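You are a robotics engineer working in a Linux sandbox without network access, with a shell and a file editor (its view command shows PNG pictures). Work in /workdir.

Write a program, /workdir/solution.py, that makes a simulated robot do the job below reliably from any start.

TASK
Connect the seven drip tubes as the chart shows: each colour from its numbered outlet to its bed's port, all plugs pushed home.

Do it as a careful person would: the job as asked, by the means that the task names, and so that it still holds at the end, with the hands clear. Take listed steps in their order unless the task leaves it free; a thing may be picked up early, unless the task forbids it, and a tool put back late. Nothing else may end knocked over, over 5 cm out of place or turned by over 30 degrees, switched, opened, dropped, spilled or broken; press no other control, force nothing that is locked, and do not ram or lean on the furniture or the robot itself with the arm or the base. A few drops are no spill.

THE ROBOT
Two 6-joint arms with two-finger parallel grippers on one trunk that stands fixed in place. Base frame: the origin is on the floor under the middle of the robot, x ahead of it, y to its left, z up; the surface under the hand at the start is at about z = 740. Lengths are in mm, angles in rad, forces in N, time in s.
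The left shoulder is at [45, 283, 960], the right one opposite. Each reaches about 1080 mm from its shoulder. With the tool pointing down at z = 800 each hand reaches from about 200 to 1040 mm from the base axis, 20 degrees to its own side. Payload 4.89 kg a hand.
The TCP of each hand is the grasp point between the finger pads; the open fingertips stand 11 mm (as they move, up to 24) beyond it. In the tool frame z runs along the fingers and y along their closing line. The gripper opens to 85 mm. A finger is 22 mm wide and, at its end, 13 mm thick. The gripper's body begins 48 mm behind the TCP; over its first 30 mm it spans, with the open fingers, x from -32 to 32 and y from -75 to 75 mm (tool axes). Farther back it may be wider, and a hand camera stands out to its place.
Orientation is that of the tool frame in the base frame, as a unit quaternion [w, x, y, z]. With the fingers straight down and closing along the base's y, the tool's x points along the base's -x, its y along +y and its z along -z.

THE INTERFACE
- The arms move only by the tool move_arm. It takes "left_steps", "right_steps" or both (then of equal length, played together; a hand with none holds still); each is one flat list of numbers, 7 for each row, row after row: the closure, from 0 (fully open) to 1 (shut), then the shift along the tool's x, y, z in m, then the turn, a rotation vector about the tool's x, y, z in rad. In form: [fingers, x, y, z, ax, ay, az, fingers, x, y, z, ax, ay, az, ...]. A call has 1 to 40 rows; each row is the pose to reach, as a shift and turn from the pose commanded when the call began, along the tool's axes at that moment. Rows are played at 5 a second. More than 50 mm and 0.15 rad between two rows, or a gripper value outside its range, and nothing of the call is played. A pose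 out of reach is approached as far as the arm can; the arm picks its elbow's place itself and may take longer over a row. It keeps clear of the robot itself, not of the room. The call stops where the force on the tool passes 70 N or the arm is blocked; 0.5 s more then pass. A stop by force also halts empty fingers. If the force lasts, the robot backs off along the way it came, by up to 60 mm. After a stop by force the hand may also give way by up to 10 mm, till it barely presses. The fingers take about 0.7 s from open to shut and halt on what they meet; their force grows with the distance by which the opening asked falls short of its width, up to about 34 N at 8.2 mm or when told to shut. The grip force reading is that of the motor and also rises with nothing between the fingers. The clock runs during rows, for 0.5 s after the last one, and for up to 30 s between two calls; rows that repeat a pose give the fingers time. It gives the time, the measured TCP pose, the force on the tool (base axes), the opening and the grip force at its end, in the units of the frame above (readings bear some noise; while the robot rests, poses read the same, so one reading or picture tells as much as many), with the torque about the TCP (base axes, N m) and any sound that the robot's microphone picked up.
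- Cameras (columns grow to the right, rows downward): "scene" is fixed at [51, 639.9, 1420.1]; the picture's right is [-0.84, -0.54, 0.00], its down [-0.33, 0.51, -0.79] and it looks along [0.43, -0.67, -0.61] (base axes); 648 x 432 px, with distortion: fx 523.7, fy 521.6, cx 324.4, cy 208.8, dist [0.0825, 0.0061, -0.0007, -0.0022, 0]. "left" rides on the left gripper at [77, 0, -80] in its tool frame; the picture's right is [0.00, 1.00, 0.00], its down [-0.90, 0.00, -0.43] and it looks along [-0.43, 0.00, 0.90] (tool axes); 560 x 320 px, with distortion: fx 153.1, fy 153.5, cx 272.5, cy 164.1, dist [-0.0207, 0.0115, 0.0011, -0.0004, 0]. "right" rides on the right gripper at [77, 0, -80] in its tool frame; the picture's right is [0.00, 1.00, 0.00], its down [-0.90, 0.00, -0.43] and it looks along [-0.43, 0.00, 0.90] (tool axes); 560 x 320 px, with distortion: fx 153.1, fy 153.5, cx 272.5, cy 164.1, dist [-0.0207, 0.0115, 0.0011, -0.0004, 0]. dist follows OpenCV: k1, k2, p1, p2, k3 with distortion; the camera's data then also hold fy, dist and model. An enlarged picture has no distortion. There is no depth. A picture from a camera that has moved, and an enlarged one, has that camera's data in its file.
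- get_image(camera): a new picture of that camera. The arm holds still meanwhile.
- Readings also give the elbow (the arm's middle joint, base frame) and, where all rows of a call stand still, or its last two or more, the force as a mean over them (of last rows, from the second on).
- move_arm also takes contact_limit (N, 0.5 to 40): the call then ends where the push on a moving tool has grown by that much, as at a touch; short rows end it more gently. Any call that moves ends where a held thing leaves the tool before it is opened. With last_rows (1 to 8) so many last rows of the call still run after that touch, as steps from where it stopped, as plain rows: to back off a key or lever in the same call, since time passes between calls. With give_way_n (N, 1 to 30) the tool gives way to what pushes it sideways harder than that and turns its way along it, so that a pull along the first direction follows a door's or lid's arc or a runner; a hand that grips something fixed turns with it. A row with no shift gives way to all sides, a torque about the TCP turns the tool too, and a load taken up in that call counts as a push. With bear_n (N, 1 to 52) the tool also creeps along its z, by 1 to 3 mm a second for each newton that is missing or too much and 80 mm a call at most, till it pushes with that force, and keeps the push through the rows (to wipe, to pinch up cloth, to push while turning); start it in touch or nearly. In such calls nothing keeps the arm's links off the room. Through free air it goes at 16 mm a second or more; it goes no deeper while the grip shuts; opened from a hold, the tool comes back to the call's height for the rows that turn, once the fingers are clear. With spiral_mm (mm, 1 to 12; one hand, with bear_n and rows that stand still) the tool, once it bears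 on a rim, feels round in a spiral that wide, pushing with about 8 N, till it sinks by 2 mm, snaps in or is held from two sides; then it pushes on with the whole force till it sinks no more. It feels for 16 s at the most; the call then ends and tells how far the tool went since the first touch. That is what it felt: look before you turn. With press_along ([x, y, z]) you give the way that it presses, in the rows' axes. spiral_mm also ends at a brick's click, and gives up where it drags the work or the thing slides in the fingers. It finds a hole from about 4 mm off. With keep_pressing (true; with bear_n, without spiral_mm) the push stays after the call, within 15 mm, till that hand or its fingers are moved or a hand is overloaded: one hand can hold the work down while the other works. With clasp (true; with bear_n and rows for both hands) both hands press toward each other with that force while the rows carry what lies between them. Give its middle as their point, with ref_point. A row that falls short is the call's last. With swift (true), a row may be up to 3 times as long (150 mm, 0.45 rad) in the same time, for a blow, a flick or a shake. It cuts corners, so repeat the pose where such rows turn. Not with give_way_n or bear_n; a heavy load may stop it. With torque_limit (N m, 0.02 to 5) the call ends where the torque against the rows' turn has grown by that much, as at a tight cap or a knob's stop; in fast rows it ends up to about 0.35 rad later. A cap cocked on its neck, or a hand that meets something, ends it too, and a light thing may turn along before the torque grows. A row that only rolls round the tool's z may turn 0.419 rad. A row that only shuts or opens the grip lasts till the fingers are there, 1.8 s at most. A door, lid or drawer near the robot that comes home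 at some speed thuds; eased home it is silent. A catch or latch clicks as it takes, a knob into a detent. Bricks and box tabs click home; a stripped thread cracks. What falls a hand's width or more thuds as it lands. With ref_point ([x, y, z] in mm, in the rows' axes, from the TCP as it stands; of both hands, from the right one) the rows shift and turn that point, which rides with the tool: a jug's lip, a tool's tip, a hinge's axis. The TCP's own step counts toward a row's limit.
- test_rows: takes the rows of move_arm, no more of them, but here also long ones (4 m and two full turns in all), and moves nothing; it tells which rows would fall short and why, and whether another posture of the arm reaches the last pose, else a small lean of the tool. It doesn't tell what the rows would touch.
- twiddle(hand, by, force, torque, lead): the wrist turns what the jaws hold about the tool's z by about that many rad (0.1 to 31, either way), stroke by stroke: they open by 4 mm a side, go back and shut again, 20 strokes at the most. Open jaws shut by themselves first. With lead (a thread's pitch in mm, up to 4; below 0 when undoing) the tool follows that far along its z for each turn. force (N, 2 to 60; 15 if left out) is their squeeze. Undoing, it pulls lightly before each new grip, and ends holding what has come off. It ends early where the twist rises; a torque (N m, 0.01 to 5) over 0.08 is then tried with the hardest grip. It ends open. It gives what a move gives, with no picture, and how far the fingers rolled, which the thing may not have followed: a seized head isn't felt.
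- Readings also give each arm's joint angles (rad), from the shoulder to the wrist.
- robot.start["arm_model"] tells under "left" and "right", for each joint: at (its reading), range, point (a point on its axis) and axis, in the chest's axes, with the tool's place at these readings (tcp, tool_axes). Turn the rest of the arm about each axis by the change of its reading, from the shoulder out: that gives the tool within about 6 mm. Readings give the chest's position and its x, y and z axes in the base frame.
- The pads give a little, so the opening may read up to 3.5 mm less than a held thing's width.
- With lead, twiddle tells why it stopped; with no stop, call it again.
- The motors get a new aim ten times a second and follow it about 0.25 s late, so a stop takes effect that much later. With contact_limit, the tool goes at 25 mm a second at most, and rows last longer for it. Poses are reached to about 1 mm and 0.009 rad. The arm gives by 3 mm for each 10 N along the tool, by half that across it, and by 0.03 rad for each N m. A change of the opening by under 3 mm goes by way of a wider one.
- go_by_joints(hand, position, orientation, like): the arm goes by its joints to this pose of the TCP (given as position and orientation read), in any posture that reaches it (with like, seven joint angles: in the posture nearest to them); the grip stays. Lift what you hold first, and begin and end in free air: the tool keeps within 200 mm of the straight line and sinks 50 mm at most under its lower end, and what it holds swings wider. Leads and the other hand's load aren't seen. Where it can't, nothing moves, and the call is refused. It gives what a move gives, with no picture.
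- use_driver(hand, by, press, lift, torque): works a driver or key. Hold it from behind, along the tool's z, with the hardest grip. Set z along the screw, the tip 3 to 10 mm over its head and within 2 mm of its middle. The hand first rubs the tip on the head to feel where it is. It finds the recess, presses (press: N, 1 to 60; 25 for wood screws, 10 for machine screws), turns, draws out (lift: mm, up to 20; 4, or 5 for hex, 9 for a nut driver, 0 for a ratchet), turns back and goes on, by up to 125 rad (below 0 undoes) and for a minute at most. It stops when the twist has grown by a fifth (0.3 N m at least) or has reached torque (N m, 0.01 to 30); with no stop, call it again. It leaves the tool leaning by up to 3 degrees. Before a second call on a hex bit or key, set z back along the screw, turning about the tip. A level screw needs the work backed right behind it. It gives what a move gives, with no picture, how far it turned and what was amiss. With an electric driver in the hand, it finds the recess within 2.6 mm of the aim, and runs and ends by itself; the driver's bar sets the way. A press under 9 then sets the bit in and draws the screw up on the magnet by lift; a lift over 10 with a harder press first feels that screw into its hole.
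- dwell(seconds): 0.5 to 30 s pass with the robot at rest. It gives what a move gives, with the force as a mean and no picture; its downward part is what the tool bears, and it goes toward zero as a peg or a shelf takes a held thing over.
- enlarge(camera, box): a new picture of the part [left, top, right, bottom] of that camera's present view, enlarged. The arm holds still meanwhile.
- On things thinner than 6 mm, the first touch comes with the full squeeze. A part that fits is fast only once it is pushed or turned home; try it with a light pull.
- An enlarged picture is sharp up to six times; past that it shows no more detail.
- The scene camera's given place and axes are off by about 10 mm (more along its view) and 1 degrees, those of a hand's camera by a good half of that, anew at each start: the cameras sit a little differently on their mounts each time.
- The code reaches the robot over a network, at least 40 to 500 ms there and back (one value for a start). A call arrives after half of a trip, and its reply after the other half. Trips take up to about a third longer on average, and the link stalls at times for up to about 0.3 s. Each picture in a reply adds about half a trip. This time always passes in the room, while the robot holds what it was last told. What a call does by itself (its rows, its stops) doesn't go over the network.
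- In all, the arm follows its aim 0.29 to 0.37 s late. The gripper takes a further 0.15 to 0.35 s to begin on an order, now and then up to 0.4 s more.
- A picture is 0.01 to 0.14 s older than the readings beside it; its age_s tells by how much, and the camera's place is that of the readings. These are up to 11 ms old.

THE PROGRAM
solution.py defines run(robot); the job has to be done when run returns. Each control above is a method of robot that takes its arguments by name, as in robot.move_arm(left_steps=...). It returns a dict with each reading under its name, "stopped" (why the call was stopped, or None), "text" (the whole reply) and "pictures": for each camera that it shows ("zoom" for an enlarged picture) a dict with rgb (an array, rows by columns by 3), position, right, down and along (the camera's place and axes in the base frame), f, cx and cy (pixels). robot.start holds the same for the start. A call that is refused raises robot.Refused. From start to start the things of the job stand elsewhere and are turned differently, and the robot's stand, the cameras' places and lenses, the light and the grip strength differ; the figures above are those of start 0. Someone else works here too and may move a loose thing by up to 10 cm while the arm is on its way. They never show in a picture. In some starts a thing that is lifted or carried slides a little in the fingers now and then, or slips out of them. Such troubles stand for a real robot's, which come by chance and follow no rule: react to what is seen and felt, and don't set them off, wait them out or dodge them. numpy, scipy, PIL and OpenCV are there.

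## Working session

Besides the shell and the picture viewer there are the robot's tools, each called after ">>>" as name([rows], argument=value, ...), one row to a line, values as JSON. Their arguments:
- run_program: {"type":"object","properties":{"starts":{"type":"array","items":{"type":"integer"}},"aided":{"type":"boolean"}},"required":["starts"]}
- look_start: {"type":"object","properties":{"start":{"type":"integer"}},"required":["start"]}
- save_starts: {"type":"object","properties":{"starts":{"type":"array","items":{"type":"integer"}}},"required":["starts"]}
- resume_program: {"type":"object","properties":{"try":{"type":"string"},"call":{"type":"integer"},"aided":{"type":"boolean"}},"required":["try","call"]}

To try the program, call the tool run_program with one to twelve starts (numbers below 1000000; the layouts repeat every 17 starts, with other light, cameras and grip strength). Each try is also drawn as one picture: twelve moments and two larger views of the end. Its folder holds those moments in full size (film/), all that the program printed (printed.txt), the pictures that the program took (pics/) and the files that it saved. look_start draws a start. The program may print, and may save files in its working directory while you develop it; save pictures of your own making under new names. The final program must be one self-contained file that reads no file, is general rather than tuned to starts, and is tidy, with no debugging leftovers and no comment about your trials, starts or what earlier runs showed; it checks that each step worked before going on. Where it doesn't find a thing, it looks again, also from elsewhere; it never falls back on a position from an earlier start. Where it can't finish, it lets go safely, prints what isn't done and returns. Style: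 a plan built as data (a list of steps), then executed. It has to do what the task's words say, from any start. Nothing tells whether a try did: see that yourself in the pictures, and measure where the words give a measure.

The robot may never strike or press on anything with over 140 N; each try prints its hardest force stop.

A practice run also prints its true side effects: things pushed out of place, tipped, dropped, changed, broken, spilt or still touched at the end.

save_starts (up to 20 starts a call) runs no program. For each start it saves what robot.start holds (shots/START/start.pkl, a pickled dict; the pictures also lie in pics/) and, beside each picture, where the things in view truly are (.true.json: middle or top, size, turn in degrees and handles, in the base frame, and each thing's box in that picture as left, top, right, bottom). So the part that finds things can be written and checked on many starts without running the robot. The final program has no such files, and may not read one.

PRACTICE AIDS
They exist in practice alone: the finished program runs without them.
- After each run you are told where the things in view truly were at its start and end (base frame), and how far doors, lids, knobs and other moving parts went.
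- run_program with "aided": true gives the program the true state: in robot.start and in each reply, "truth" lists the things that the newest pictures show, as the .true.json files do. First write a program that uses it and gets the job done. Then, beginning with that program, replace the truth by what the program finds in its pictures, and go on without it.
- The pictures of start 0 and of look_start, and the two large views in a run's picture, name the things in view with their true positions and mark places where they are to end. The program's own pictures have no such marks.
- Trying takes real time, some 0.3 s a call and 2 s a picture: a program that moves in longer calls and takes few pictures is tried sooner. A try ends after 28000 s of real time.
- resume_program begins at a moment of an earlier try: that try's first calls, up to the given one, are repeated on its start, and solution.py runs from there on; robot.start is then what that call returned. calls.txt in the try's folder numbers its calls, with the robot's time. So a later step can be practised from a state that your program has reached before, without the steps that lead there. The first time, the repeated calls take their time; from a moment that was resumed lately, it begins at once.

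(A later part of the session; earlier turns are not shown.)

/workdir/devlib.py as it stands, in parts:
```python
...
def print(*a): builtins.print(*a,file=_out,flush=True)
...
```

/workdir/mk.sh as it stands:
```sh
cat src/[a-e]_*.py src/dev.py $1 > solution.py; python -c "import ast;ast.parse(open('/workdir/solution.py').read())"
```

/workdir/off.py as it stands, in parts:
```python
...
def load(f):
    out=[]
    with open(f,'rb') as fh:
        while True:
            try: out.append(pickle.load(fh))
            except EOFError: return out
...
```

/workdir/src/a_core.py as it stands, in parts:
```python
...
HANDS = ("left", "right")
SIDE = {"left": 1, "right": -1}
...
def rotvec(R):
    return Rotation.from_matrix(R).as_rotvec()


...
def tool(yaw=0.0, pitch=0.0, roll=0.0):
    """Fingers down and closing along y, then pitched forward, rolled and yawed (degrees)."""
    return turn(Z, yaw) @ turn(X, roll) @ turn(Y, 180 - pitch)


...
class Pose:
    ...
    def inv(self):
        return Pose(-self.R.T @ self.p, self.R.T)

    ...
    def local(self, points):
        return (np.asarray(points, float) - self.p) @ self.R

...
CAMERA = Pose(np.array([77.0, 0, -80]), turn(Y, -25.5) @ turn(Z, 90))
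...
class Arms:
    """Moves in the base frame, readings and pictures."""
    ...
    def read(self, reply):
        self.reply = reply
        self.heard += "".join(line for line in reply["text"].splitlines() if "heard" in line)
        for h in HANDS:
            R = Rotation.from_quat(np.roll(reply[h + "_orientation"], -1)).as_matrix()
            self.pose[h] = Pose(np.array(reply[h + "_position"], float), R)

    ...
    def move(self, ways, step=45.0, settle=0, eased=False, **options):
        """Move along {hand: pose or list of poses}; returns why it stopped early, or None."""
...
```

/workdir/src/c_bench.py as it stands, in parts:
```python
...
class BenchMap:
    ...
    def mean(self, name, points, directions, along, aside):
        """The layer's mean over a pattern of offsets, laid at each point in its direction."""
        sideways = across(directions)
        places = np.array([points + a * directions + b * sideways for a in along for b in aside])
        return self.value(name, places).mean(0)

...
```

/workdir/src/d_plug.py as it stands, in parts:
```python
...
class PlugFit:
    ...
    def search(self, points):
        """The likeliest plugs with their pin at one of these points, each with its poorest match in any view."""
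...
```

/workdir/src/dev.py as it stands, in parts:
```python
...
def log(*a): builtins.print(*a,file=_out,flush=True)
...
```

View /workdir/v/a.png

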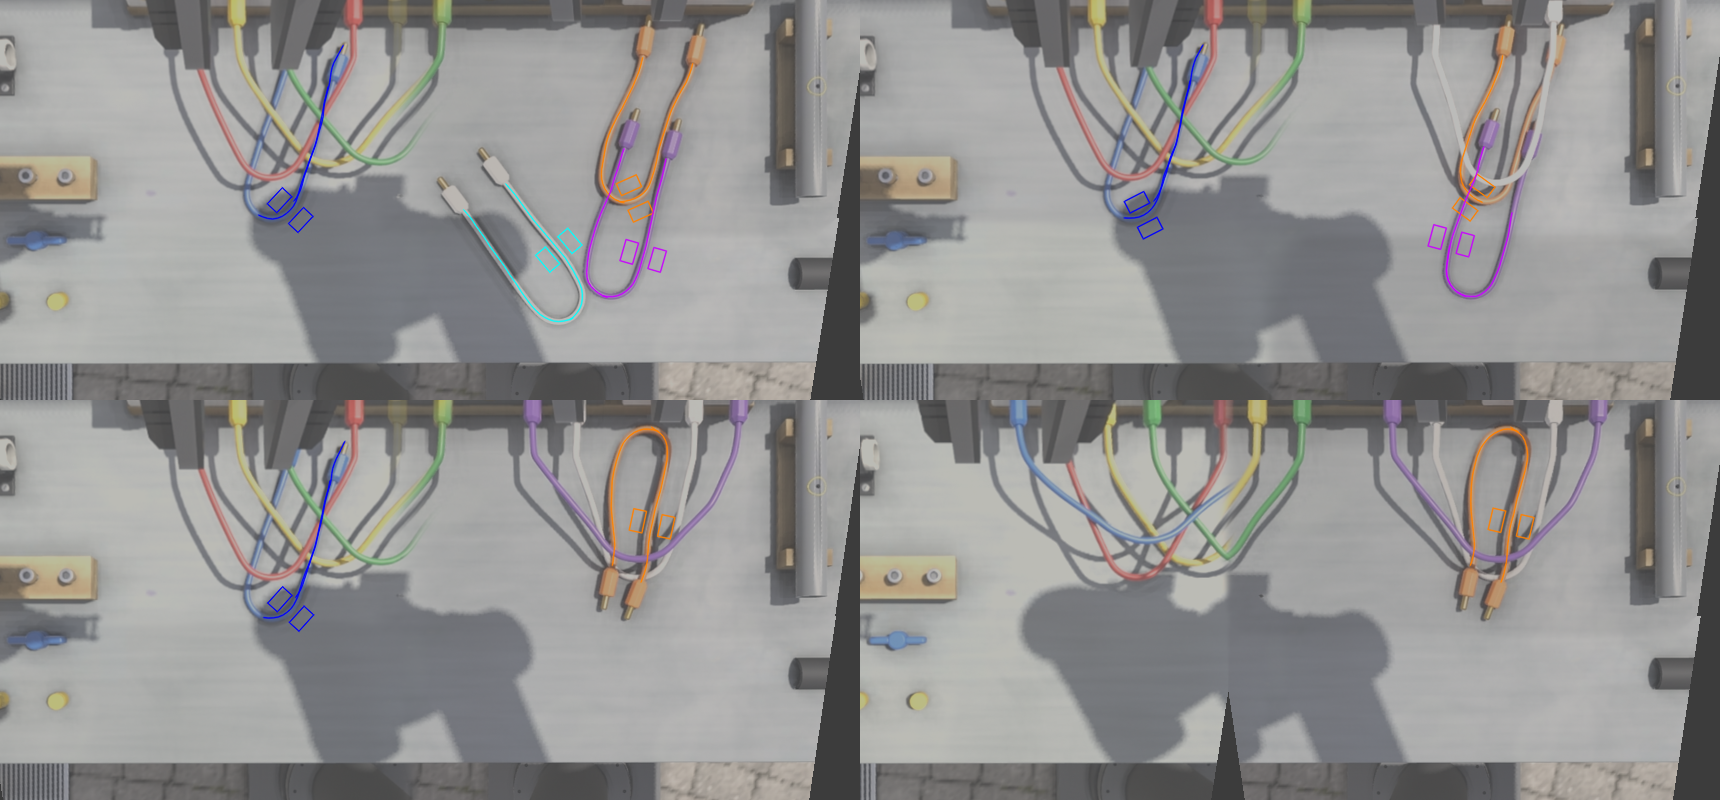

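```bash
cd /workdir && awk '/^== plug_in .*yellow call 221/,/^== plug_in .*outlet/' runs/027_start17/out.txt | cut -c1-150 | head -90; cat off.py
```

```text
== plug_in ('bed',) yellow call 221 cpu 61
  #222 t=536.6 l [-94.  230.2  73.9] err [ 3.2 -2.8 -5. ] 0.1 F [-1.2, -1.1, 0.1] op 14.4  
  #222 t=536.6 r [-98.2  17.4  77.6] err [-1.1  0.5 -1.3] 0.2 F [-0.5, 0.7, 0.1] op 14.7  
  view 77 r err [-0.08  0.67 -2.21] [ 0.06  0.13 -0.13]
  view 78 l err [ 6.03 -3.83 -7.86] [ 0.03 -0.05  0.  ]
  inhand 77 [ 1.48  0.   -4.49] 21.1 0.71
  #225 t=541.9 l [-52.6 226.7  15.3] err [-4.5 -0.3  6.1] 0.4 F [-0.2, -1.2, 0.2] op 14.4  
  #226 t=544.2 l [-44.2 228.4   9.7] err [-2.1  1.4  0.5] 0.3 F [-1.4, 0.0, -0.1] op 14.4  
  view 79 l err [ 1.05  1.2  -2.55] [-0.23  0.04  0.17]
  #228 t=548.9 l [-35.1 227.3  13. ] err [-4.   0.4  3.8] 0.3 F [-2.2, -3.3, 0.4] op 14.4  
  #229 t=551.5 l [-49.  228.   76.2] err [1.1 1.  2. ] 0.2 F [0.4, -0.1, -0.8] op 14.4  
  #230 t=553.8 l [-96.7 231.7  78.2] err [ 0.5 -1.3 -0.7] 0.3 F [0.0, -0.7, 0.1] op 14.4  
  #230 t=553.8 r [-95.8  16.3  79.5] err [ 1.3 -0.6  0.6] 0.5 F [-1.0, 0.8, -0.7] op 14.7  
  view 80 r err [ 2.04 -0.4   0.09] [ 0.2  -0.36  0.3 ]
  view 81 l err [ 3.47 -1.98 -3.71] [-0.16 -0.19 -0.12]
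  inhand 80 [ 1.76  0.   -4.79] 21.5 0.74
  #233 t=558.8 l [-51.4 226.3  10.2] err [-3.6 -0.6  1.3] 0.3 F [-0.1, -0.6, -0.1] op 14.4  
  #234 t=560.9 l [-42.  228.5   9.3] err [-0.2  1.6  0.4] 0.4 F [0.0, -0.8, 0.3] op 14.4  
  view 82 l err [ 3.23  1.25 -2.59] [-0.36 -0.03  0.24]
  #236 t=565.7 l [-36.6 227.7  12.3] err [-5.8  0.7  3.4] 0.4 F [-0.5, -1.4, 0.4] op 14.4 stopped in row 14 (left hand): the force on the tool changed
  #237 t=567.9 l [-50.7 226.9  73.3] err [-0.9 -0.  -0.6] 0.4 F [-0.9, -0.3, 0.1] op 14.4  
  #238 t=570.2 l [-97.1 234.1  79.8] err [0.1 1.1 0.9] 0.1 F [-0.5, -0.1, -0.6] op 14.4  
  #238 t=570.2 r [-96.6  17.3  79.3] err [0.5 0.4 0.4] 0.3 F [-0.5, 0.0, -0.7] op 14.7  
  view 83 r err [ 1.2   0.29 -0.38] [ 0.11  0.13 -0.26]
  view 84 l err [ 3.16  0.17 -2.21] [0.01 0.04 0.01]
  inhand 83 [ 1.87 -0.   -4.37] 21.1 0.74
  #241 t=575.3 l [-49.8 226.6  10.3] err [-2.1 -0.4  1. ] 0.2 F [-0.2, -1.4, 0.0] op 14.4  
  #242 t=577.4 l [-42.  228.   10.6] err [-0.3  1.   1.3] 0.4 F [-0.4, -0.6, -0.3] op 14.4  
  view 85 l err [ 3.    0.6  -1.78] [ 0.06 -0.31  0.05]
  #244 t=581.9 l [-35.7 227.1  13. ] err [-5.   0.1  2.7] 0.4 F [-1.1, 1.4, -2.7] op 14.4  
  #245 t=584.2 l [-47.6 227.   73.7] err [ 2.1 -0.  -0.6] 0.1 F [-0.7, -0.7, 0.6] op 14.4  
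  #246 t=586.6 l [-99.3 232.8  78.2] err [-2.1 -0.2 -0.7] 0.4 F [0.5, -2.1, -0.8] op 14.4  
  #246 t=586.6 r [-97.8  15.9  78.2] err [-0.7 -1.  -0.7] 0.4 F [-0.5, 0.6, -0.9] op 14.7  
  view 86 r err [-0.09 -0.88 -1.42] [-0.37  0.04  0.17]
  view 87 l err [ 1.   -1.42 -3.59] [-0.14 -0.28 -0.33]
  inhand 86 [ 2.23  0.   -4.58] 20.9 0.73
  #249 t=591.9 l [-50.6 227.5  12.5] err [-3.2  0.5  3.4] 0.4 F [-0.1, 0.4, 0.2] op 14.4  
  #250 t=594.1 l [-41.3 228.1  10. ] err [0.1 1.1 0.9] 0.3 F [0.3, -0.3, 0.4] op 14.4  
  view 88 l err [ 3.03  0.98 -2.09] [ 0.18 -0.2  -0.01]
  #252 t=598.0 l [-36.2 227.4  12.1] err [-5.8  0.4  4. ] 0.5 F [0.6, -0.4, 2.4] op 14.4 stopped in row 12 (left hand): the force on the tool changed 
  #253 t=600.3 l [-48.2 225.6  71.4] err [ 1.2 -1.4 -2.7] 0.3 F [-0.4, -0.1, 0.0] op 14.4  
  #254 t=602.6 l [-98.7 234.1  80.9] err [-1.5  1.1  2. ] 0.1 F [-0.4, -1.5, -1.1] op 14.4  
  #254 t=602.6 r [-97.4  17.2  80.1] err [-0.3  0.3  1.2] 0.4 F [-0.8, 1.1, -0.2] op 14.7  
  view 89 r err [0.4  0.46 0.39] [-0.37  0.03  0.19]
  view 90 l err [ 1.62  0.02 -1.27] [ 0.04  0.01 -0.09]
  inhand 89 [ 1.87  0.   -4.68] 20.8 0.75
  #257 t=607.8 l [-50.1 227.7  11.4] err [-2.4  0.8  2.4] 0.3 F [-1.0, -0.2, 0.8] op 14.4  
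  #258 t=609.9 l [-41.2 226.3   8.8] err [ 0.5 -0.7 -0.2] 0.5 F [-0.6, 0.1, -0.2] op 14.4  
  view 91 l err [ 3.48 -1.25 -3.17] [-0.23  0.35 -0.16]
  #260 t=614.7 l [-38.2 229.4  12.1] err [-7.5  1.4  3.1] 0.6 F [-1.1, -1.1, -1.0] op 14.4 stopped in row 15 (left hand): the force on the tool change
  #261 t=617.0 l [-49.7 227.   74.8] err [0.  0.1 0.8] 0.3 F [-0.2, -1.2, -1.2] op 14.4  
  #262 t=619.3 l [-97.8 233.1  79.3] err [-0.6  0.1  0.4] 0.2 F [-0.3, -1.3, -0.3] op 14.4  
  #262 t=619.3 r [-97.3  16.7  79.3] err [-0.2 -0.2  0.4] 0.2 F [0.2, 1.1, -0.5] op 14.7  
  view 92 r err [ 0.48 -0.07 -0.85] [0.12 0.11 0.12]
  view 93 l err [ 2.45 -0.78 -2.46] [-0.11  0.06 -0.14]
  inhand 92 [ 2.09  0.   -4.11] 20.7 0.73
  #265 t=624.4 l [-50.  228.2  12.2] err [-2.5  1.1  2.6] 0.2 F [-0.7, -0.2, 0.4] op 14.4  
  #266 t=626.5 l [-41.3 227.1   8.4] err [ 0.2  0.  -1.2] 0.2 F [-0.3, 0.0, 0.5] op 14.4  
  view 94 l err [ 3.45 -0.33 -4.21] [0.13 0.14 0.1 ]
  #268 t=631.7 l [-34.4 227.1  12.6] err [-3.9  1.1  3. ] 0.1 F [-2.4, 3.1, -1.1] op 14.4  
  #269 t=634.2 l [-49.1 227.2  73.5] err [ 0.4  0.1 -1.1] 0.3 F [-0.4, -0.3, -0.2] op 14.4  
!! TROUBLE the yellow plug does not find port HEDGE
== recover () yellow call 269 cpu 65
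  #270 t=636.3 l [-182.2  130.9  213.3] err [-2.2  1.1  3.3] 0.2 F [-0.4, -1.2, 0.2] op 14.4  
  #270 t=636.3 r [-181.4  -70.9  208.2] err [-1.4 -0.7 -1.8] 0.4 F [0.6, -0.1, -0.2] op 14.7  
== plug_in ('bed',) yellow call 270 cpu 65
  #271 t=639.3 l [-95.2 230.5  76. ] err [ 2.  -2.5 -2.9] 0.2 F [-0.4, -0.4, 0.6] op 14.4  
  #271 t=639.3 r [-94.   17.2  80.9] err [3.1 0.3 2. ] 0.6 F [0.3, 0.0, 0.1] op 14.7  
  view 95 r err [3.56 0.62 1.36] [ 0.44 -0.32 -0.28]
  view 96 l err [ 4.88 -3.39 -5.8 ] [-0.09  0.19  0.08]
  inhand 95 [ 1.9   0.   -4.36] 20.4 0.73
  #274 t=644.4 l [-50.4 228.6  13.9] err [-2.7  1.6  4.6] 0.3 F [0.0, -0.8, -1.0] op 14.4  
  #275 t=646.6 l [-42.  227.4   8.8] err [-0.3  0.4 -0.5] 0.2 F [0.1, -1.2, -0.5] op 14.4  
  view 97 l err [ 2.82  0.06 -3.67] [-0.18 -0.06 -0.07]
  #277 t=651.4 l [-34.5 227.3  12.9] err [-3.8  0.4  3.6] 0.2 F [-3.2, 0.7, 0.7] op 14.4  
  #278 t=653.9 l [-49.  226.3  74.5] err [ 0.7 -0.7  0.2] 0.3 F [-0.5, -0.7, -0.1] op 14.4  
  #279 t=656.2 l [-96.2 232.7  79.3] err [ 1.  -0.3  0.4] 0.4 F [0.3, -0.4, 0.2] op 14.4  
  #279 t=656.2 r [-97.7  17.5  79.4] err [-0.6  0.6  0.5] 0.3 F [0.5, 0.2, -0.5] op 14.7  
  view 98 r err [ 0.11  0.67 -0.6 ] [-0.16  0.04 -0.32]
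  view 99 l err [ 4.09 -1.28 -2.8 ] [-0.34  0.22 -0.03]
  inhand 98 [ 1.7   0.   -4.22] 20.7 0.71
  #282 t=661.5 l [-51.3 228.7  12.6] err [-3.4  1.7  3.1] 0.5 F [-0.7, 0.2, 0.4] op 14.4  
  #283 t=663.5 l [-42.  227.1  10.4] err [-0.1  0.   0.9] 0.6 F [0.0, -0.7, -0.4] op 14.4  
  view 100 l err [ 2.99 -0.76 -1.9 ] [-0.36  0.21  0.37]
  #285 t=667.9 l [-34.4 227.2  12.5] err [-3.5  0.2  3. ] 0.5 F [-2.7, -0.3, 1.8] op 14.4  
  #286 t=671.5 l [-24.2 227.1  11.7] err [-6.3  0.1  2.2] 0.2 F [-1.7, 0.8, 4.6] op 14.4 stopped in row 12 (left hand): the force on the tool changed 
  view 101 l err [-3.1  -0.44 -0.82] [-0.02 -0.16 -0.16]
  #288 t=674.4 l [-24.3 227.1  11.7] err [-3.3  0.6  3. ] 0.1 F [0.1, -0.1, 0.7] op 24.3  
  #289 t=676.7 l [-65.7 227.6  72.7] err [ 0.2  0.6 -1.8] 0.4 F [-0.2, -0.1, -0.9] op 24.3  
== plug_in ('outlet',) yellow call 289 cpu 67
import glob,pickle,time,sys
import numpy as np
for f in sorted(glob.glob('/workdir/src/[a-e]_*.py')): exec(compile(open(f).read(),f,'exec'))
np.set_printoptions(suppress=True,precision=2,linewidth=200)
def load(f):
    out=[]
    with open(f,'rb') as fh:
        while True:
            try: out.append(pickle.load(fh))
            except EOFError: return out
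def mk(d,mount=None):
    v=View(d['hand'],dict(rgb=d['rgb'],f=d['f'],cx=d['centre'][0],cy=d['centre'][1],position=d['p'],right=d['R'][:,0],down=d['R'][:,1],along=d['R'][:,2]),np.zeros(6) if mount is None else mount)
    if mount is None: v.camera=Pose(d['cp'],d['cR'])
    return v
def save(name,ims,cols=3):
    h=max(i.shape[0] for i in ims);w=max(i.shape[1] for i in ims);rows=-(-len(ims)//cols)
    W=np.zeros((rows*h,min(cols,len(ims))*w,3),np.uint8)
    for k,i in enumerate(ims):
        if i.ndim==2:i=np.dstack([i]*3)
        W[k//cols*h:k//cols*h+i.shape[0],k%cols*w:k%cols*w+i.shape[1]]=np.clip(i,0,255)
    cv2.imwrite('/workdir/v/'+name+'.png',W[...,::-1])

def overlay(F,plugs,crop=None):
    ims=[]
    for v in F.views:
        k=2;im=cv2.resize(np.ascontiguousarray(v.rgb),None,fx=k,fy=k,interpolation=cv2.INTER_CUBIC)
        for i,(s,a,_) in enumerate(plugs):
            for u in v.project(F.outline(v,s[None],a[None],0)).reshape(-1,2):cv2.circle(im,tuple(np.int32(((u+.5)*k-.5)*16)),20,[(0,255,255),(255,0,255)][i>0],-1,cv2.LINE_AA,4)
        if crop:
            c=v.project(plugs[0][0]-5*plugs[0][1])*k;im=cv2.getRectSubPix(im,(crop,crop),tuple(np.clip(c,0,[1119,635])))
        else: im=cv2.resize(im,None,fx=.5,fy=.5,interpolation=cv2.INTER_AREA)
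        ims.append(im)
    return ims
def runlog(d):
    L=[e for f in sorted(glob.glob(f'/workdir/runs/{d}/log*.pkl')) for e in load(f)];V={e['n']:e for e in L if e['tag']=='view'}
    S=[e for e in L if e['tag']=='state' and e['state']['manifold'] is not None]
    return L,V,(Pose(*S[0]['state']['manifold']) if S else None)
```

>>> save_starts(starts=[17,18,19,20,21,22,25,26,29,32,37,40,100,1001,5003,77777,123456,500000,999999,424242])

```text
shots/17: start.pkl, pics/000_scene.true.json, pics/000_right.true.json, pics/000_left.true.json
shots/18: start.pkl, pics/000_scene.true.json, pics/000_right.true.json, pics/000_left.true.json
shots/19: start.pkl, pics/000_scene.true.json, pics/000_right.true.json, pics/000_left.true.json
shots/20: start.pkl, pics/000_scene.true.json, pics/000_right.true.json, pics/000_left.true.json
shots/21: start.pkl, pics/000_scene.true.json, pics/000_right.true.json, pics/000_left.true.json
shots/22: start.pkl, pics/000_scene.true.json, pics/000_right.true.json, pics/000_left.true.json
shots/25: start.pkl, pics/000_scene.true.json, pics/000_right.true.json, pics/000_left.true.json
shots/26: start.pkl, pics/000_scene.true.json, pics/000_right.true.json, pics/000_left.true.json
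shots/29: start.pkl, pics/000_scene.true.json, pics/000_right.true.json, pics/000_left.true.json
shots/32: start.pkl, pics/000_scene.true.json, pics/000_right.true.json, pics/000_left.true.json
shots/37: start.pkl, pics/000_scene.true.json, pics/000_right.true.json, pics/000_left.true.json
shots/40: start.pkl, pics/000_scene.true.json, pics/000_right.true.json, pics/000_left.true.json
shots/100: start.pkl, pics/000_scene.true.json, pics/000_right.true.json, pics/000_left.true.json
shots/1001: start.pkl, pics/000_scene.true.json, pics/000_right.true.json, pics/000_left.true.json
shots/5003: start.pkl, pics/000_scene.true.json, pics/000_right.true.json, pics/000_left.true.json
shots/77777: start.pkl, pics/000_scene.true.json, pics/000_right.true.json, pics/000_left.true.json
shots/123456: start.pkl, pics/000_scene.true.json, pics/000_right.true.json, pics/000_left.true.json
shots/500000: start.pkl, pics/000_scene.true.json, pics/000_right.true.json, pics/000_left.true.json
shots/999999: start.pkl, pics/000_scene.true.json, pics/000_right.true.json, pics/000_left.true.json
shots/424242: start.pkl, pics/000_scene.true.json, pics/000_right.true.json, pics/000_left.true.json
```

```bash
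cd /workdir && cat > t19.py <<'EOF'
from off import *
import os
for s in sorted(map(int,os.listdir('shots'))):
    d=pickle.load(open(f'shots/{s}/start.pkl','rb'))
    o=[]
    for h in HANDS:
        R=Rotation.from_quat(np.roll(d[h+'_orientation'],-1)).as_matrix();T=Pose(np.array(d[h+'_position']),R)
        p=d['pictures'][h];C=Pose(np.array(p['position']),Rotation.from_matrix(np.column_stack([p[k] for k in('right','down','along')])).as_matrix())
        M=T.inv()@C
        o.append(f"{M.p} {np.degrees(rotvec(CAMERA.R.T@M.R))} f {p['f']:.1f} c {p['cx']:.1f} {p['cy']:.1f} {p['rgb'].shape[:2]}")
    print(s,' | '.join(o))
print({k:v for k,v in d['pictures']['left'].items() if k!='rgb'}); print(d['left_position'],d['left_orientation'])
EOF
python t19.py
```

```text
0 [ 76.5   0.  -79.9] [-0.07  0.01  0.01] f 153.1 c 272.5 164.1 (320, 560) | [ 76.7  -0.8 -78.7] [-0.04  0.03  0.04] f 153.1 c 272.5 164.1 (320, 560)
1 [ 76.8   0.4 -80.1] [-0.09 -0.04 -0.12] f 153.1 c 272.5 164.1 (320, 560) | [ 76.2   0.1 -78.6] [-0.11 -0.05 -0.1 ] f 153.1 c 272.5 164.1 (320, 560)
2 [ 77.1   0.  -80.1] [-0.08 -0.05 -0.1 ] f 153.1 c 272.5 164.1 (320, 560) | [ 76.5   0.5 -79. ] [-0.09 -0.03 -0.1 ] f 153.1 c 272.5 164.1 (320, 560)
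3 [ 77.3   0.  -79.9] [ 0.06  0.   -0.04] f 153.1 c 272.5 164.1 (320, 560) | [ 76.1   0.4 -78.8] [ 0.06 -0.02  0.  ] f 153.1 c 272.5 164.1 (320, 560)
4 [ 77.    0.5 -79.7] [-0.05 -0.06 -0.1 ] f 153.1 c 272.5 164.1 (320, 560) | [ 76.4   0.4 -79. ] [-0.09 -0.04 -0.04] f 153.1 c 272.5 164.1 (320, 560)
5 [ 77.1  -0.4 -80.2] [-0.04  0.03 -0.01] f 153.1 c 272.5 164.1 (320, 560) | [ 77.5   0.4 -79. ] [-0.05  0.02 -0.01] f 153.1 c 272.5 164.1 (320, 560)
6 [ 77.1   0.3 -80. ] [-0.02  0.04  0.07] f 153.1 c 272.5 164.1 (320, 560) | [ 76.2   0.2 -78.9] [-0.02  0.03  0.09] f 153.1 c 272.5 164.1 (320, 560)
7 [ 76.9   0.1 -80. ] [ 0.07 -0.02 -0.02] f 153.1 c 272.5 164.1 (320, 560) | [ 76.4  -0.3 -79.3] [ 0.08 -0.02 -0.01] f 153.1 c 272.5 164.1 (320, 560)
8 [ 77.5    0.35 -79.7 ] [ 0.03 -0.01  0.  ] f 153.1 c 272.5 164.1 (320, 560) | [ 76.6   0.7 -79.1] [ 0.06  0.03 -0.09] f 153.1 c 272.5 164.1 (320, 560)
9 [ 76.9   0.3 -79.7] [ 0.08 -0.05 -0.05] f 153.1 c 272.5 164.1 (320, 560) | [ 76.   -0.3 -78.8] [ 0.1  -0.06 -0.04] f 153.1 c 272.5 164.1 (320, 560)
10 [ 77.    0.3 -79.9] [ 0.1   0.03 -0.07] f 153.1 c 272.5 164.1 (320, 560) | [ 76.7    0.66 -78.9 ] [ 0.04 -0.01 -0.06] f 153.1 c 272.5 164.1 (320, 560)
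11 [ 77.3   0.2 -79.9] [ 0.06 -0.06  0.03] f 153.1 c 272.5 164.1 (320, 560) | [ 76.9   1.  -78.9] [ 0.04 -0.07  0.05] f 153.1 c 272.5 164.1 (320, 560)
12 [ 77.2   0.2 -80. ] [-0.06  0.1  -0.1 ] f 153.1 c 272.5 164.1 (320, 560) | [ 76.3   0.3 -79.1] [-0.08  0.1  -0.08] f 153.1 c 272.5 164.1 (320, 560)
13 [ 76.8   0.1 -79.7] [ 0.07 -0.06  0.01] f 153.1 c 272.5 164.1 (320, 560) | [ 76.2  -0.4 -79.2] [ 0.07 -0.03  0.03] f 153.1 c 272.5 164.1 (320, 560)
14 [ 77.4   -0.05 -79.7 ] [ 0.07 -0.06  0.02] f 153.1 c 272.5 164.1 (320, 560) | [ 77.    0.5 -79.1] [ 0.08  0.02 -0.06] f 153.1 c 272.5 164.1 (320, 560)
15 [ 77.2   0.2 -79.9] [-0.06  0.03 -0.01] f 153.1 c 272.5 164.1 (320, 560) | [ 76.6   0.4 -79.4] [-0.06  0.05 -0.01] f 153.1 c 272.5 164.1 (320, 560)
16 [ 77.1   0.1 -79.7] [0.02 0.02 0.04] f 153.1 c 272.5 164.1 (320, 560) | [ 77.1   0.6 -79.1] [0.03 0.02 0.05] f 153.1 c 272.5 164.1 (320, 560)
17 [ 74.9   0.3 -76.1] [-0.02 -0.06  0.01] f 153.1 c 272.5 164.1 (320, 560) | [ 76.3   0.  -79. ] [-0.03 -0.04  0.01] f 153.1 c 272.5 164.1 (320, 560)
18 [ 78.5   0.  -79.2] [ 0.11 -0.01 -0.12] f 153.1 c 272.5 164.1 (320, 560) | [ 78.2   0.3 -78.4] [ 0.09 -0.02 -0.1 ] f 153.1 c 272.5 164.1 (320, 560)
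19 [ 76.8   0.  -80. ] [ 0.1   0.09 -0.13] f 153.1 c 272.5 164.1 (320, 560) | [ 76.1  -0.3 -79.1] [ 0.07  0.11 -0.12] f 153.1 c 272.5 164.1 (320, 560)
20 [ 77.   -0.5 -79.8] [ 0.04 -0.05 -0.04] f 153.1 c 272.5 164.1 (320, 560) | [ 77.6  -0.4 -79. ] [ 0.05 -0.02 -0.04] f 153.1 c 272.5 164.1 (320, 560)
21 [ 77.2   0.6 -79.8] [ 0.03 -0.09  0.04] f 153.1 c 272.5 164.1 (320, 560) | [ 76.6   0.1 -78.9] [ 0.05 -0.06  0.06] f 153.1 c 272.5 164.1 (320, 560)
22 [ 76.7   -0.45 -79.8 ] [ 0.05 -0.09 -0.  ] f 153.1 c 272.5 164.1 (320, 560) | [ 77.6  -0.7 -78.8] [ 0.04 -0.04 -0.07] f 153.1 c 272.5 164.1 (320, 560)
25 [ 76.9    0.25 -80.1 ] [-0.05 -0.02  0.03] f 153.1 c 272.5 164.1 (320, 560) | [ 76.4   0.6 -79. ] [-0.03  0.03 -0.04] f 153.1 c 272.5 164.1 (320, 560)
26 [ 75.4  -0.1 -75.5] [-0.05 -0.06  0.03] f 153.1 c 272.5 164.1 (320, 560) | [ 76.9   0.9 -79. ] [-0.06 -0.07  0.02] f 153.1 c 272.5 164.1 (320, 560)
29 [ 79.1   0.  -78.6] [0.06 0.11 0.02] f 153.1 c 272.5 164.1 (320, 560) | [ 76.5  -0.9 -78.8] [0.04 0.11 0.02] f 153.1 c 272.5 164.1 (320, 560)
32 [ 77.2  -0.1 -79.8] [-0.03 -0.06  0.02] f 153.1 c 272.5 164.1 (320, 560) | [ 77.3   0.4 -79. ] [-0.02 -0.04  0.02] f 153.1 c 272.5 164.1 (320, 560)
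37 [ 76.7    0.15 -80.  ] [0.15 0.02 0.05] f 153.1 c 272.5 164.1 (320, 560) | [ 76.3  -0.6 -79.1] [ 0.14  0.07 -0.03] f 153.1 c 272.5 164.1 (320, 560)
40 [ 76.8   0.3 -79.9] [-0.01  0.07 -0.01] f 153.1 c 272.5 164.1 (320, 560) | [ 76.1  -0.4 -78.9] [ 0.02  0.05 -0.  ] f 153.1 c 272.5 164.1 (320, 560)
100 [ 76.6   0.2 -79.5] [ 0.03  0.09 -0.09] f 153.1 c 272.5 164.1 (320, 560) | [ 76.4   0.4 -79. ] [ 0.04  0.1  -0.09] f 153.1 c 272.5 164.1 (320, 560)
1001 [ 76.5   0.2 -79.7] [-0.05 -0.04 -0.07] f 153.1 c 272.5 164.1 (320, 560) | [ 76.6  -0.6 -79.2] [-0.04 -0.02 -0.07] f 153.1 c 272.5 164.1 (320, 560)
5003 [ 76.8   0.2 -79.6] [-0.04 -0.03  0.06] f 153.1 c 272.5 164.1 (320, 560) | [ 76.1  -0.2 -78.8] [-0.02 -0.01  0.05] f 153.1 c 272.5 164.1 (320, 560)
77777 [ 77.4   0.2 -79.8] [ 0.05 -0.05  0.07] f 153.1 c 272.5 164.1 (320, 560) | [ 77.2   0.7 -78.9] [ 0.06 -0.04  0.07] f 153.1 c 272.5 164.1 (320, 560)
123456 [ 77.6   0.2 -79.9] [ 0.04 -0.06 -0.02] f 153.1 c 272.5 164.1 (320, 560) | [ 76.5   0.7 -78.8] [ 0.03 -0.04 -0.01] f 153.1 c 272.5 164.1 (320, 560)
424242 [ 77.1   0.3 -79.8] [ 0.05  0.08 -0.05] f 153.1 c 272.5 164.1 (320, 560) | [ 76.7   0.3 -78.9] [ 0.03  0.06 -0.06] f 153.1 c 272.5 164.1 (320, 560)
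500000 [ 77.3  -0.2 -80. ] [ 0.06 -0.02 -0.01] f 153.1 c 272.5 164.1 (320, 560) | [ 77.4   0.4 -78.9] [0.06 0.   0.01] f 153.1 c 272.5 164.1 (320, 560)
999999 [ 76.7   0.2 -79.8] [ 0.01  0.08 -0.06] f 153.1 c 272.5 164.1 (320, 560) | [ 76.2   0.2 -79.2] [ 0.01  0.07 -0.03] f 153.1 c 272.5 164.1 (320, 560)
{'position': array([ 467.8,  133. , 1190.2]), 'right': array([-0.,  1.,  0.]), 'down': array([0.9 , 0.  , 0.43]), 'along': array([ 0.43,  0.  , -0.9 ]), 'f': 153.1, 'cx': 272.5, 'cy': 164.1, 'fy': 153.5, 'dist': array([-0.02,  0.01,  0.  , -0.  ,  0.  ]), 'model': 'radial', 'age_s': 0.056}
[544.5, 132.8, 1110.4] [0.0, 0.0, 1.0, 0.0]
```

```bash
cd /workdir && cat > probe_cam.py <<'EOF'

def run(robot):
    A=Arms(robot)
    np.set_printoptions(precision=2)
    def rd(r,h): return Pose(np.array(r[h+'_position']),Rotation.from_quat(np.roll(r[h+'_orientation'],-1)).as_matrix())
    for k,(x,z,yaw,pitch) in enumerate(((370,1100,0,0),(400,1000,20,22),(350,1050,-30,35),(420,1080,40,-10),(370,1100,0,0))):
        A.move({h:Pose(np.array([x,250.*SIDE[h],z]),tool(yaw*SIDE[h],pitch)) for h in HANDS},settle=k%3+1)
        for h in HANDS:
            r=robot.enlarge(camera=h,box=[200,100,340,180])
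            if k==0: log(list(r),r['text'][:600])
            p=r['pictures']['zoom']
            o=[rd(A.reply,h).local(p['position'])]
            if h+'_position' in r: o.append(rd(r,h).local(p['position']))
            d=robot.dwell(seconds=.5); o.append(rd(d,h).local(p['position']))
            log(h,*o,d[h+'_orientation'])
EOF
sh mk.sh probe_cam.py
```

```text
(no output)
```

>>> run_program(starts=[17,18,0])

```text
start 17: the program ran to its end; ended at 35 s after 25 calls; force stops 0; side effects: none; picture: runs/029_start17/film.png
truly, at the start (base frame, mm): red drip tube middle [416.0, 104.0, 744.0]; red plug middle [517.0, 88.0, 747.0], turned -85.0 degrees; red plug middle [513.0, 136.0, 747.0], turned -85.0 degrees; blue drip tube middle [385.0, -27.0, 744.0]; blue plug middle [489.0, -44.0, 747.0], turned -85.0 degrees; blue plug middle [474.0, 27.0, 747.0], turned -74.0 degrees; yellow drip tube middle [390.0, 308.0, 744.0]; yellow plug middle [488.0, 294.0, 747.0], turned -91.0 degrees; yellow plug middle [489.0, 342.0, 747.0], turned -91.0 degrees; green drip tube middle [391.0, 175.0, 744.0]; green plug middle [493.0, 184.0, 747.0], turned -71.0 degrees; green plug middle [478.0, 229.0, 747.0], turned -72.0 degrees; orange drip tube middle [268.0, -189.0, 744.0]; orange plug middle [369.0, -176.0, 747.0], turned -96.0 degrees; orange plug middle [364.0, -223.0, 747.0], turned -96.0 degrees; purple drip tube middle [405.0, -137.0, 744.0]
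truly, at the end (base frame, mm): red drip tube middle [416.0, 104.0, 744.0]; red plug middle [517.0, 88.0, 747.0], turned -85.0 degrees; red plug middle [513.0, 136.0, 747.0], turned -85.0 degrees; blue drip tube middle [385.0, -27.0, 744.0]; blue plug middle [489.0, -44.0, 747.0], turned -85.0 degrees; blue plug middle [474.0, 27.0, 747.0], turned -74.0 degrees; yellow drip tube middle [390.0, 308.0, 744.0]; yellow plug middle [488.0, 294.0, 747.0], turned -91.0 degrees; yellow plug middle [489.0, 342.0, 747.0], turned -91.0 degrees; green drip tube middle [391.0, 175.0, 744.0]; green plug middle [493.0, 184.0, 747.0], turned -71.0 degrees; green plug middle [478.0, 229.0, 747.0], turned -72.0 degrees; orange drip tube middle [268.0, -189.0, 744.0]; orange plug middle [369.0, -176.0, 747.0], turned -96.0 degrees; orange plug middle [364.0, -223.0, 747.0], turned -96.0 degrees; purple drip tube middle [405.0, -137.0, 744.0]

start 18: the program ran to its end; ended at 25 s after 25 calls; force stops 0; side effects: none; picture: runs/029_start18/film.png
truly, at the start (base frame, mm): red drip tube middle [576.0, 54.0, 746.0]; red plug middle [676.0, 61.0, 747.0], turned -73.0 degrees; red plug middle [662.0, 107.0, 748.0], turned -73.0 degrees; blue drip tube middle [567.0, -105.0, 746.0]; blue plug middle [667.0, -134.0, 747.0], turned -82.0 degrees; blue plug middle [660.0, -86.0, 747.0], turned -83.0 degrees; yellow drip tube middle [540.0, 223.0, 744.0]; yellow plug middle [641.0, 239.0, 747.0], turned -67.0 degrees; yellow plug middle [622.0, 283.0, 747.0], turned -67.0 degrees; green drip tube middle [541.0, -12.0, 744.0]; green plug middle [642.0, 10.0, 747.0], turned -60.0 degrees; green plug middle [618.0, 51.0, 747.0], turned -60.0 degrees; orange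 drip tube middle [564.0, -269.0, 747.0]; orange plug middle [655.0, -249.0, 747.0], turned -93.0 degrees; orange plug middle [653.0, -297.0, 747.0], turned -93.0 degrees; purple drip tube middle [414.0, -229.0, 744.0]
truly, at the end (base frame, mm): red drip tube middle [576.0, 54.0, 746.0]; red plug middle [676.0, 61.0, 747.0], turned -73.0 degrees; red plug middle [662.0, 107.0, 748.0], turned -73.0 degrees; blue drip tube middle [567.0, -105.0, 746.0]; blue plug middle [667.0, -134.0, 747.0], turned -82.0 degrees; blue plug middle [660.0, -86.0, 747.0], turned -83.0 degrees; yellow drip tube middle [540.0, 223.0, 744.0]; yellow plug middle [641.0, 239.0, 747.0], turned -67.0 degrees; yellow plug middle [622.0, 283.0, 747.0], turned -67.0 degrees; green drip tube middle [541.0, -12.0, 744.0]; green plug middle [642.0, 10.0, 747.0], turned -60.0 degrees; green plug middle [618.0, 51.0, 747.0], turned -60.0 degrees; orange drip tube middle [564.0, -269.0, 747.0]; orange plug middle [655.0, -249.0, 747.0], turned -93.0 degrees; orange plug middle [653.0, -297.0, 747.0], turned -93.0 degrees; purple drip tube middle [414.0, -229.0, 744.0]

start 0: the program ran to its end; ended at 31 s after 25 calls; force stops 0; side effects: none; picture: runs/029_start0/film.png
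truly, at the start (base frame, mm): red drip tube middle [416.0, 104.0, 744.0]; red plug middle [517.0, 88.0, 747.0], turned -85.0 degrees; red plug middle [513.0, 136.0, 747.0], turned -85.0 degrees; blue drip tube middle [385.0, -27.0, 744.0]; blue plug middle [489.0, -44.0, 747.0], turned -85.0 degrees; blue plug middle [474.0, 27.0, 747.0], turned -74.0 degrees; yellow drip tube middle [390.0, 308.0, 744.0]; yellow plug middle [488.0, 294.0, 747.0], turned -91.0 degrees; yellow plug middle [489.0, 342.0, 747.0], turned -91.0 degrees; green drip tube middle [391.0, 175.0, 744.0]; green plug middle [493.0, 184.0, 747.0], turned -71.0 degrees; green plug middle [478.0, 229.0, 747.0], turned -72.0 degrees; orange drip tube middle [268.0, -189.0, 744.0]; orange plug middle [369.0, -176.0, 747.0], turned -96.0 degrees; orange plug middle [364.0, -223.0, 747.0], turned -96.0 degrees; purple drip tube middle [405.0, -137.0, 744.0]
truly, at the end (base frame, mm): red drip tube middle [416.0, 104.0, 744.0]; red plug middle [517.0, 88.0, 747.0], turned -85.0 degrees; red plug middle [513.0, 136.0, 747.0], turned -85.0 degrees; blue drip tube middle [385.0, -27.0, 744.0]; blue plug middle [489.0, -44.0, 747.0], turned -85.0 degrees; blue plug middle [474.0, 27.0, 747.0], turned -74.0 degrees; yellow drip tube middle [390.0, 308.0, 744.0]; yellow plug middle [488.0, 294.0, 747.0], turned -91.0 degrees; yellow plug middle [489.0, 342.0, 747.0], turned -91.0 degrees; green drip tube middle [391.0, 175.0, 744.0]; green plug middle [493.0, 184.0, 747.0], turned -71.0 degrees; green plug middle [478.0, 229.0, 747.0], turned -72.0 degrees; orange drip tube middle [268.0, -189.0, 744.0]; orange plug middle [369.0, -176.0, 747.0], turned -96.0 degrees; orange plug middle [364.0, -223.0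, 747.0], turned -96.0 degrees; purple drip tube middle [405.0, -137.0, 744.0]
```

```bash
cd /workdir && for s in 17 18 0; do grep -v "^  #" runs/029_start$s/out.txt | cut -c1-900; done
```

```text
['stopped', 'text', '3.96 times; it has an f, cx and cy of its own', 'pictures'] 3.96 times; it has an f, cx and cy of its own
left [ 75.4   0.3 -76.1] [ 75.1   0.3 -75.8] [0.0, 0.0, 1.0, 0.0]
['stopped', 'text', '3.96 times; it has an f, cx and cy of its own', 'pictures'] 3.96 times; it has an f, cx and cy of its own
right [ 76.24   0.3  -79.55] [ 76.2   0.3 -79.2] [0.0, 0.0, 1.0, 0.0]
left [ 75.09   0.44 -75.76] [ 75.09   0.44 -75.76] [0.187, -0.17, 0.967, 0.033]
right [ 76.64   0.1  -79.22] [ 76.8    0.07 -79.07] [0.188, 0.169, 0.967, -0.034]
left [ 75.08   0.26 -76.2 ] [ 75.13   0.31 -76.16] [0.292, 0.248, 0.921, -0.076]
right [ 77.03  -0.   -79.09] [ 76.93   0.08 -79.14] [0.291, -0.246, 0.921, 0.081]
left [ 75.17   0.42 -76.  ] [ 75.03   0.33 -76.15] [-0.082, -0.341, 0.936, -0.029]
right [ 76.66   0.39 -79.24] [ 76.66   0.39 -79.24] [-0.08, 0.342, 0.936, 0.027]
left [ 75.05  -0.31 -75.85] [ 75.15  -0.31 -75.95] [-0.001, 0.001, 1.0, -0.003]
right [ 76.36   0.36 -79.05] [ 76.46   0.36 -79.05] [-0.001, 0.001, 1.0, 0.002]
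['stopped', 'text', '3.96 times; it has an f, cx and cy of its own', 'pictures'] 3.96 times; it has an f, cx and cy of its own
left [ 78.8   0.1 -79. ] [ 79.1   0.1 -79. ] [0.0, 0.0, 1.0, 0.0]
['stopped', 'text', '3.96 times; it has an f, cx and cy of its own', 'pictures'] 3.96 times; it has an f, cx and cy of its own
right [ 78.04   0.2  -78.06] [ 78.3   0.2 -77.9] [0.0, 0.0, 1.0, 0.0]
left [ 78.7    0.29 -78.96] [ 78.87   0.32 -78.81] [0.189, -0.171, 0.967, 0.034]
right [ 78.4    0.6  -78.13] [ 78.49   0.57 -78.17] [0.186, 0.17, 0.967, -0.032]
left [ 78.84   0.27 -79.43] [ 78.71   0.32 -79.46] [0.29, 0.246, 0.921, -0.078]
right [ 79.    -0.06 -77.7 ] [ 79.    -0.06 -77.7 ] [0.29, -0.245, 0.922, 0.075]
left [ 78.84   0.28 -78.99] [ 78.89   0.25 -78.94] [-0.084, -0.341, 0.936, -0.03]
right [ 78.55   0.31 -78.4 ] [ 78.53   0.31 -78.3 ] [-0.081, 0.34, 0.936, 0.031]
left [ 78.44   0.36 -79.06] [ 78.54   0.2  -79.16] [0.001, -0.002, 1.0, -0.002]
right [ 78.36   0.24 -78.14] [ 78.46   0.09 -78.24] [-0.001, 0.0, 1.0, -0.002]
['stopped', 'text', '3.96 times; it has an f, cx and cy of its own', 'pictures'] 3.96 times; it has an f, cx and cy of its own
left [ 76.24   0.2  -80.05] [ 76.5   0.2 -79.9] [0.0, 0.0, 1.0, 0.0]
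['stopped', 'text', '3.96 times; it has an f, cx and cy of its own', 'pictures'] 3.96 times; it has an f, cx and cy of its own
right [ 76.24  -0.4  -78.95] [ 76.5  -0.6 -78.7] [0.0, 0.0, 1.0, 0.0]
left [ 76.68   0.28 -79.77] [ 76.68   0.1  -79.78] [0.185, -0.171, 0.967, 0.034]
right [ 76.67  -0.9  -78.7 ] [ 76.8   -0.93 -78.65] [0.187, 0.169, 0.967, -0.034]
left [ 76.63   0.29 -79.48] [ 76.57   0.29 -79.56] [0.293, 0.246, 0.921, -0.08]
right [ 77.38  -0.9  -79.06] [ 77.38  -0.9  -79.06] [0.293, -0.244, 0.921, 0.078]
left [ 76.83   0.07 -80.03] [ 76.66  -0.1  -79.96] [-0.082, -0.34, 0.937, -0.026]
right [ 76.12  -0.93 -79.04] [ 75.89  -0.6  -79.16] [-0.084, 0.338, 0.937, 0.028]
left [ 76.74  -0.41 -79.65] [ 76.84  -0.26 -79.75] [0.001, 0.0, 1.0, -0.001]
right [ 76.28  -0.95 -78.91] [ 76.38  -0.79 -78.91] [0.002, 0.002, 1.0, 0.002]
```

```bash
cd /workdir && cat > t20.py <<'EOF'
import re,glob,numpy as np
np.set_printoptions(suppress=True,precision=2)
rows=[]
for f in sorted(glob.glob('runs/02[247]_*/out.txt')):
    L=open(f).read().splitlines();D={'l':[],'r':[]};Zs={'l':[],'r':[]};O={'l':[],'r':[]}
    for i,l in enumerate(L[:-1]):
        m=re.search(r'#\d+ t=\S+ (\w) \[(.*?)\] err \[(.*?)\]',l)
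        v=re.search(r'view \d+ (\w) err \[(.*?)\]',L[i+1])
        if m and v and m[1]==v[1]:
            a,b=np.array(m[3].split(),float),np.array(v[2].split(),float)
            O[m[1]].append(b-a)
            if 'snap' in l: D[m[1]].append(np.r_[a[1:],b[1:]])
        if m and 'recentre' in L[i-3] and 'stopped' in l: Zs[m[1]].append(float(m[2].split()[2]))
    for h in 'lr':
        if len(D[h])>2:
            o=np.median(O[h],0);d=np.mean(D[h],0);rows.append(np.r_[o,d,np.median(Zs[h]) if Zs[h] else np.nan]);print(f[5:16],h,rows[-1])
R=np.array(rows)
print('slope of view y err on y offset',np.polyfit(R[:,1],R[:,5],1),'reading',np.polyfit(R[:,1],R[:,3],1),R[:,[3,5]].std(0))
EOF
python t20.py
```

```text
022_start0/ l [  0.51  -0.03  -0.05   0.14   0.23   0.07   0.18 -25.35]
022_start0/ r [  0.35  -0.8   -1.08   0.14   1.03  -0.66  -0.04 -25.3 ]
022_start12 l [  0.02   0.47  -0.01  -0.6    0.16  -0.03   0.12 -25.5 ]
022_start12 r [  0.56   0.65  -0.68  -0.59   0.94   0.15   0.24 -25.45]
022_start3/ l [  0.08   0.29  -0.32  -0.44   0.6   -0.19   0.25 -25.2 ]
022_start3/ r [  0.79   0.25  -1.17  -0.4    0.97  -0.12  -0.3  -25.35]
022_start9/ l [  0.2    0.29  -0.26  -0.03   0.47   0.17   0.15 -25.15]
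022_start9/ r [  0.96  -0.12  -1.36  -0.09   1.63  -0.31   0.24 -25.1 ]
024_start18 l [ -1.31   0.29  -1.69  -0.24   1.57  -0.12  -0.11 -25.2 ]
024_start18 r [ -0.96   0.65  -2.51  -0.76   2.39  -0.    -0.14 -25.2 ]
024_start20 l [  0.03  -0.39  -0.24   0.1    0.63  -0.23   0.37 -25.05]
024_start20 r [ -0.65  -0.18  -1.13   0.     1.37  -0.14   0.27 -25.3 ]
024_start21 l [ -0.11   0.17  -0.24  -0.35   0.57  -0.2    0.35 -25.  ]
024_start21 r [  0.58   0.3   -1.07  -0.32   0.98  -0.01  -0.13 -25.1 ]
024_start23 l [ -1.13   0.25  -1.21  -0.36   1.6   -0.28   0.4  -25.35]
024_start23 r [  0.69   0.57  -0.85  -0.44   0.34   0.18  -0.51 -25.3 ]
024_start24 l [  0.29   0.06  -0.12   0.06   0.56   0.13   0.49 -25.4 ]
024_start24 r [  0.63  -0.49  -0.86   0.2    0.91  -0.28   0.11 -25.35]
024_start27 l [  0.06  -0.25  -0.24  -0.09   0.69  -0.37   0.46 -25.3 ]
024_start27 r [ -0.62  -0.15  -0.91   0.04   0.79  -0.05  -0.2  -25.2 ]
024_start32 l [ -0.22  -0.2    0.01  -0.21   0.44  -0.39   0.3  -25.35]
024_start32 r [ -0.29   0.43  -0.74  -0.09   0.69   0.32  -0.1  -25.55]
024_start33 l [ -0.18   0.21  -0.25  -0.53   0.66  -0.34   0.49 -24.8 ]
024_start33 r [  0.16   0.86  -1.16  -0.5    1.63   0.39   0.4  -24.9 ]
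027_start17 l [  3.16  -0.53  -3.01   0.26   2.43  -0.2   -0.72 -25.5 ]
027_start17 r [  0.71   0.17  -0.78  -0.41   0.86  -0.2    0.11 -25.4 ]
027_start19 l [  0.28   0.51  -0.23  -0.41   0.23   0.06  -0.02 -25.2 ]
027_start19 r [  0.65  -0.09  -1.27  -0.3    1.33  -0.35   0.1  -25.2 ]
027_start22 l [  0.13  -0.45  -0.26   0.19   0.46  -0.26   0.16 -25.  ]
027_start22 r [ -0.81  -0.46  -1.31   0.24   1.5   -0.08   0.21 -25.  ]
027_start25 l [ -0.01   0.31  -0.11  -0.44   0.44  -0.14   0.28 -25.45]
027_start25 r [  0.67   0.53  -0.89  -0.43   1.     0.03   0.1  -25.4 ]
027_start26 l [  2.98  -0.71  -3.12   0.11   2.79  -0.62  -0.43 -25.3 ]
027_start26 r [  0.35   0.71  -0.96  -0.39   1.26   0.28   0.36 -25.25]
027_start28 l [  0.24  -0.26  -0.11   0.03   0.34  -0.26   0.28 -25.2 ]
027_start28 r [ -0.32  -0.44  -0.71   0.37   0.8   -0.07   0.13 -25.2 ]
027_start29 l [ -1.37   0.37  -2.25   0.5    2.15   0.12  -0.07 -25.  ]
027_start29 r [  0.11  -0.67  -1.18   0.13   1.2   -0.56   0.01 -24.95]
027_start30 l [  0.37  -0.2   -0.12   0.34   0.27   0.23   0.1  -25.1 ]
027_start30 r [  0.06  -0.78  -1.08   0.44   1.13  -0.42   0.1  -24.95]
027_start31 l [  0.11  -0.26  -0.2    0.11   0.51  -0.08   0.26 -25.25]
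027_start31 r [ -0.63  -0.12  -1.09   0.11   1.14  -0.01   0.08 -25.3 ]
027_start37 l [  0.29   0.16  -0.4    0.09   0.94   0.3    0.53 -24.8 ]
027_start37 r [  0.53  -0.57  -1.4    0.13   1.41  -0.41  -0.   -24.8 ]
027_start38 l [ -0.15   0.25  -0.09  -0.67   0.43  -0.42   0.43 -25.4 ]
027_start38 r [ -0.34   0.87  -0.92  -0.31   0.9    0.52  -0.11 -25.3 ]
027_start40 l [  0.25   0.23  -0.15  -0.19   0.46   0.09   0.38 -25.3 ]
027_start40 r [  0.78  -0.16  -1.07  -0.11   1.    -0.29  -0.11 -25.2 ]
slope of view y err on y offset [ 0.43 -0.12] reading [-0.53 -0.11] [0.31 0.26]
```

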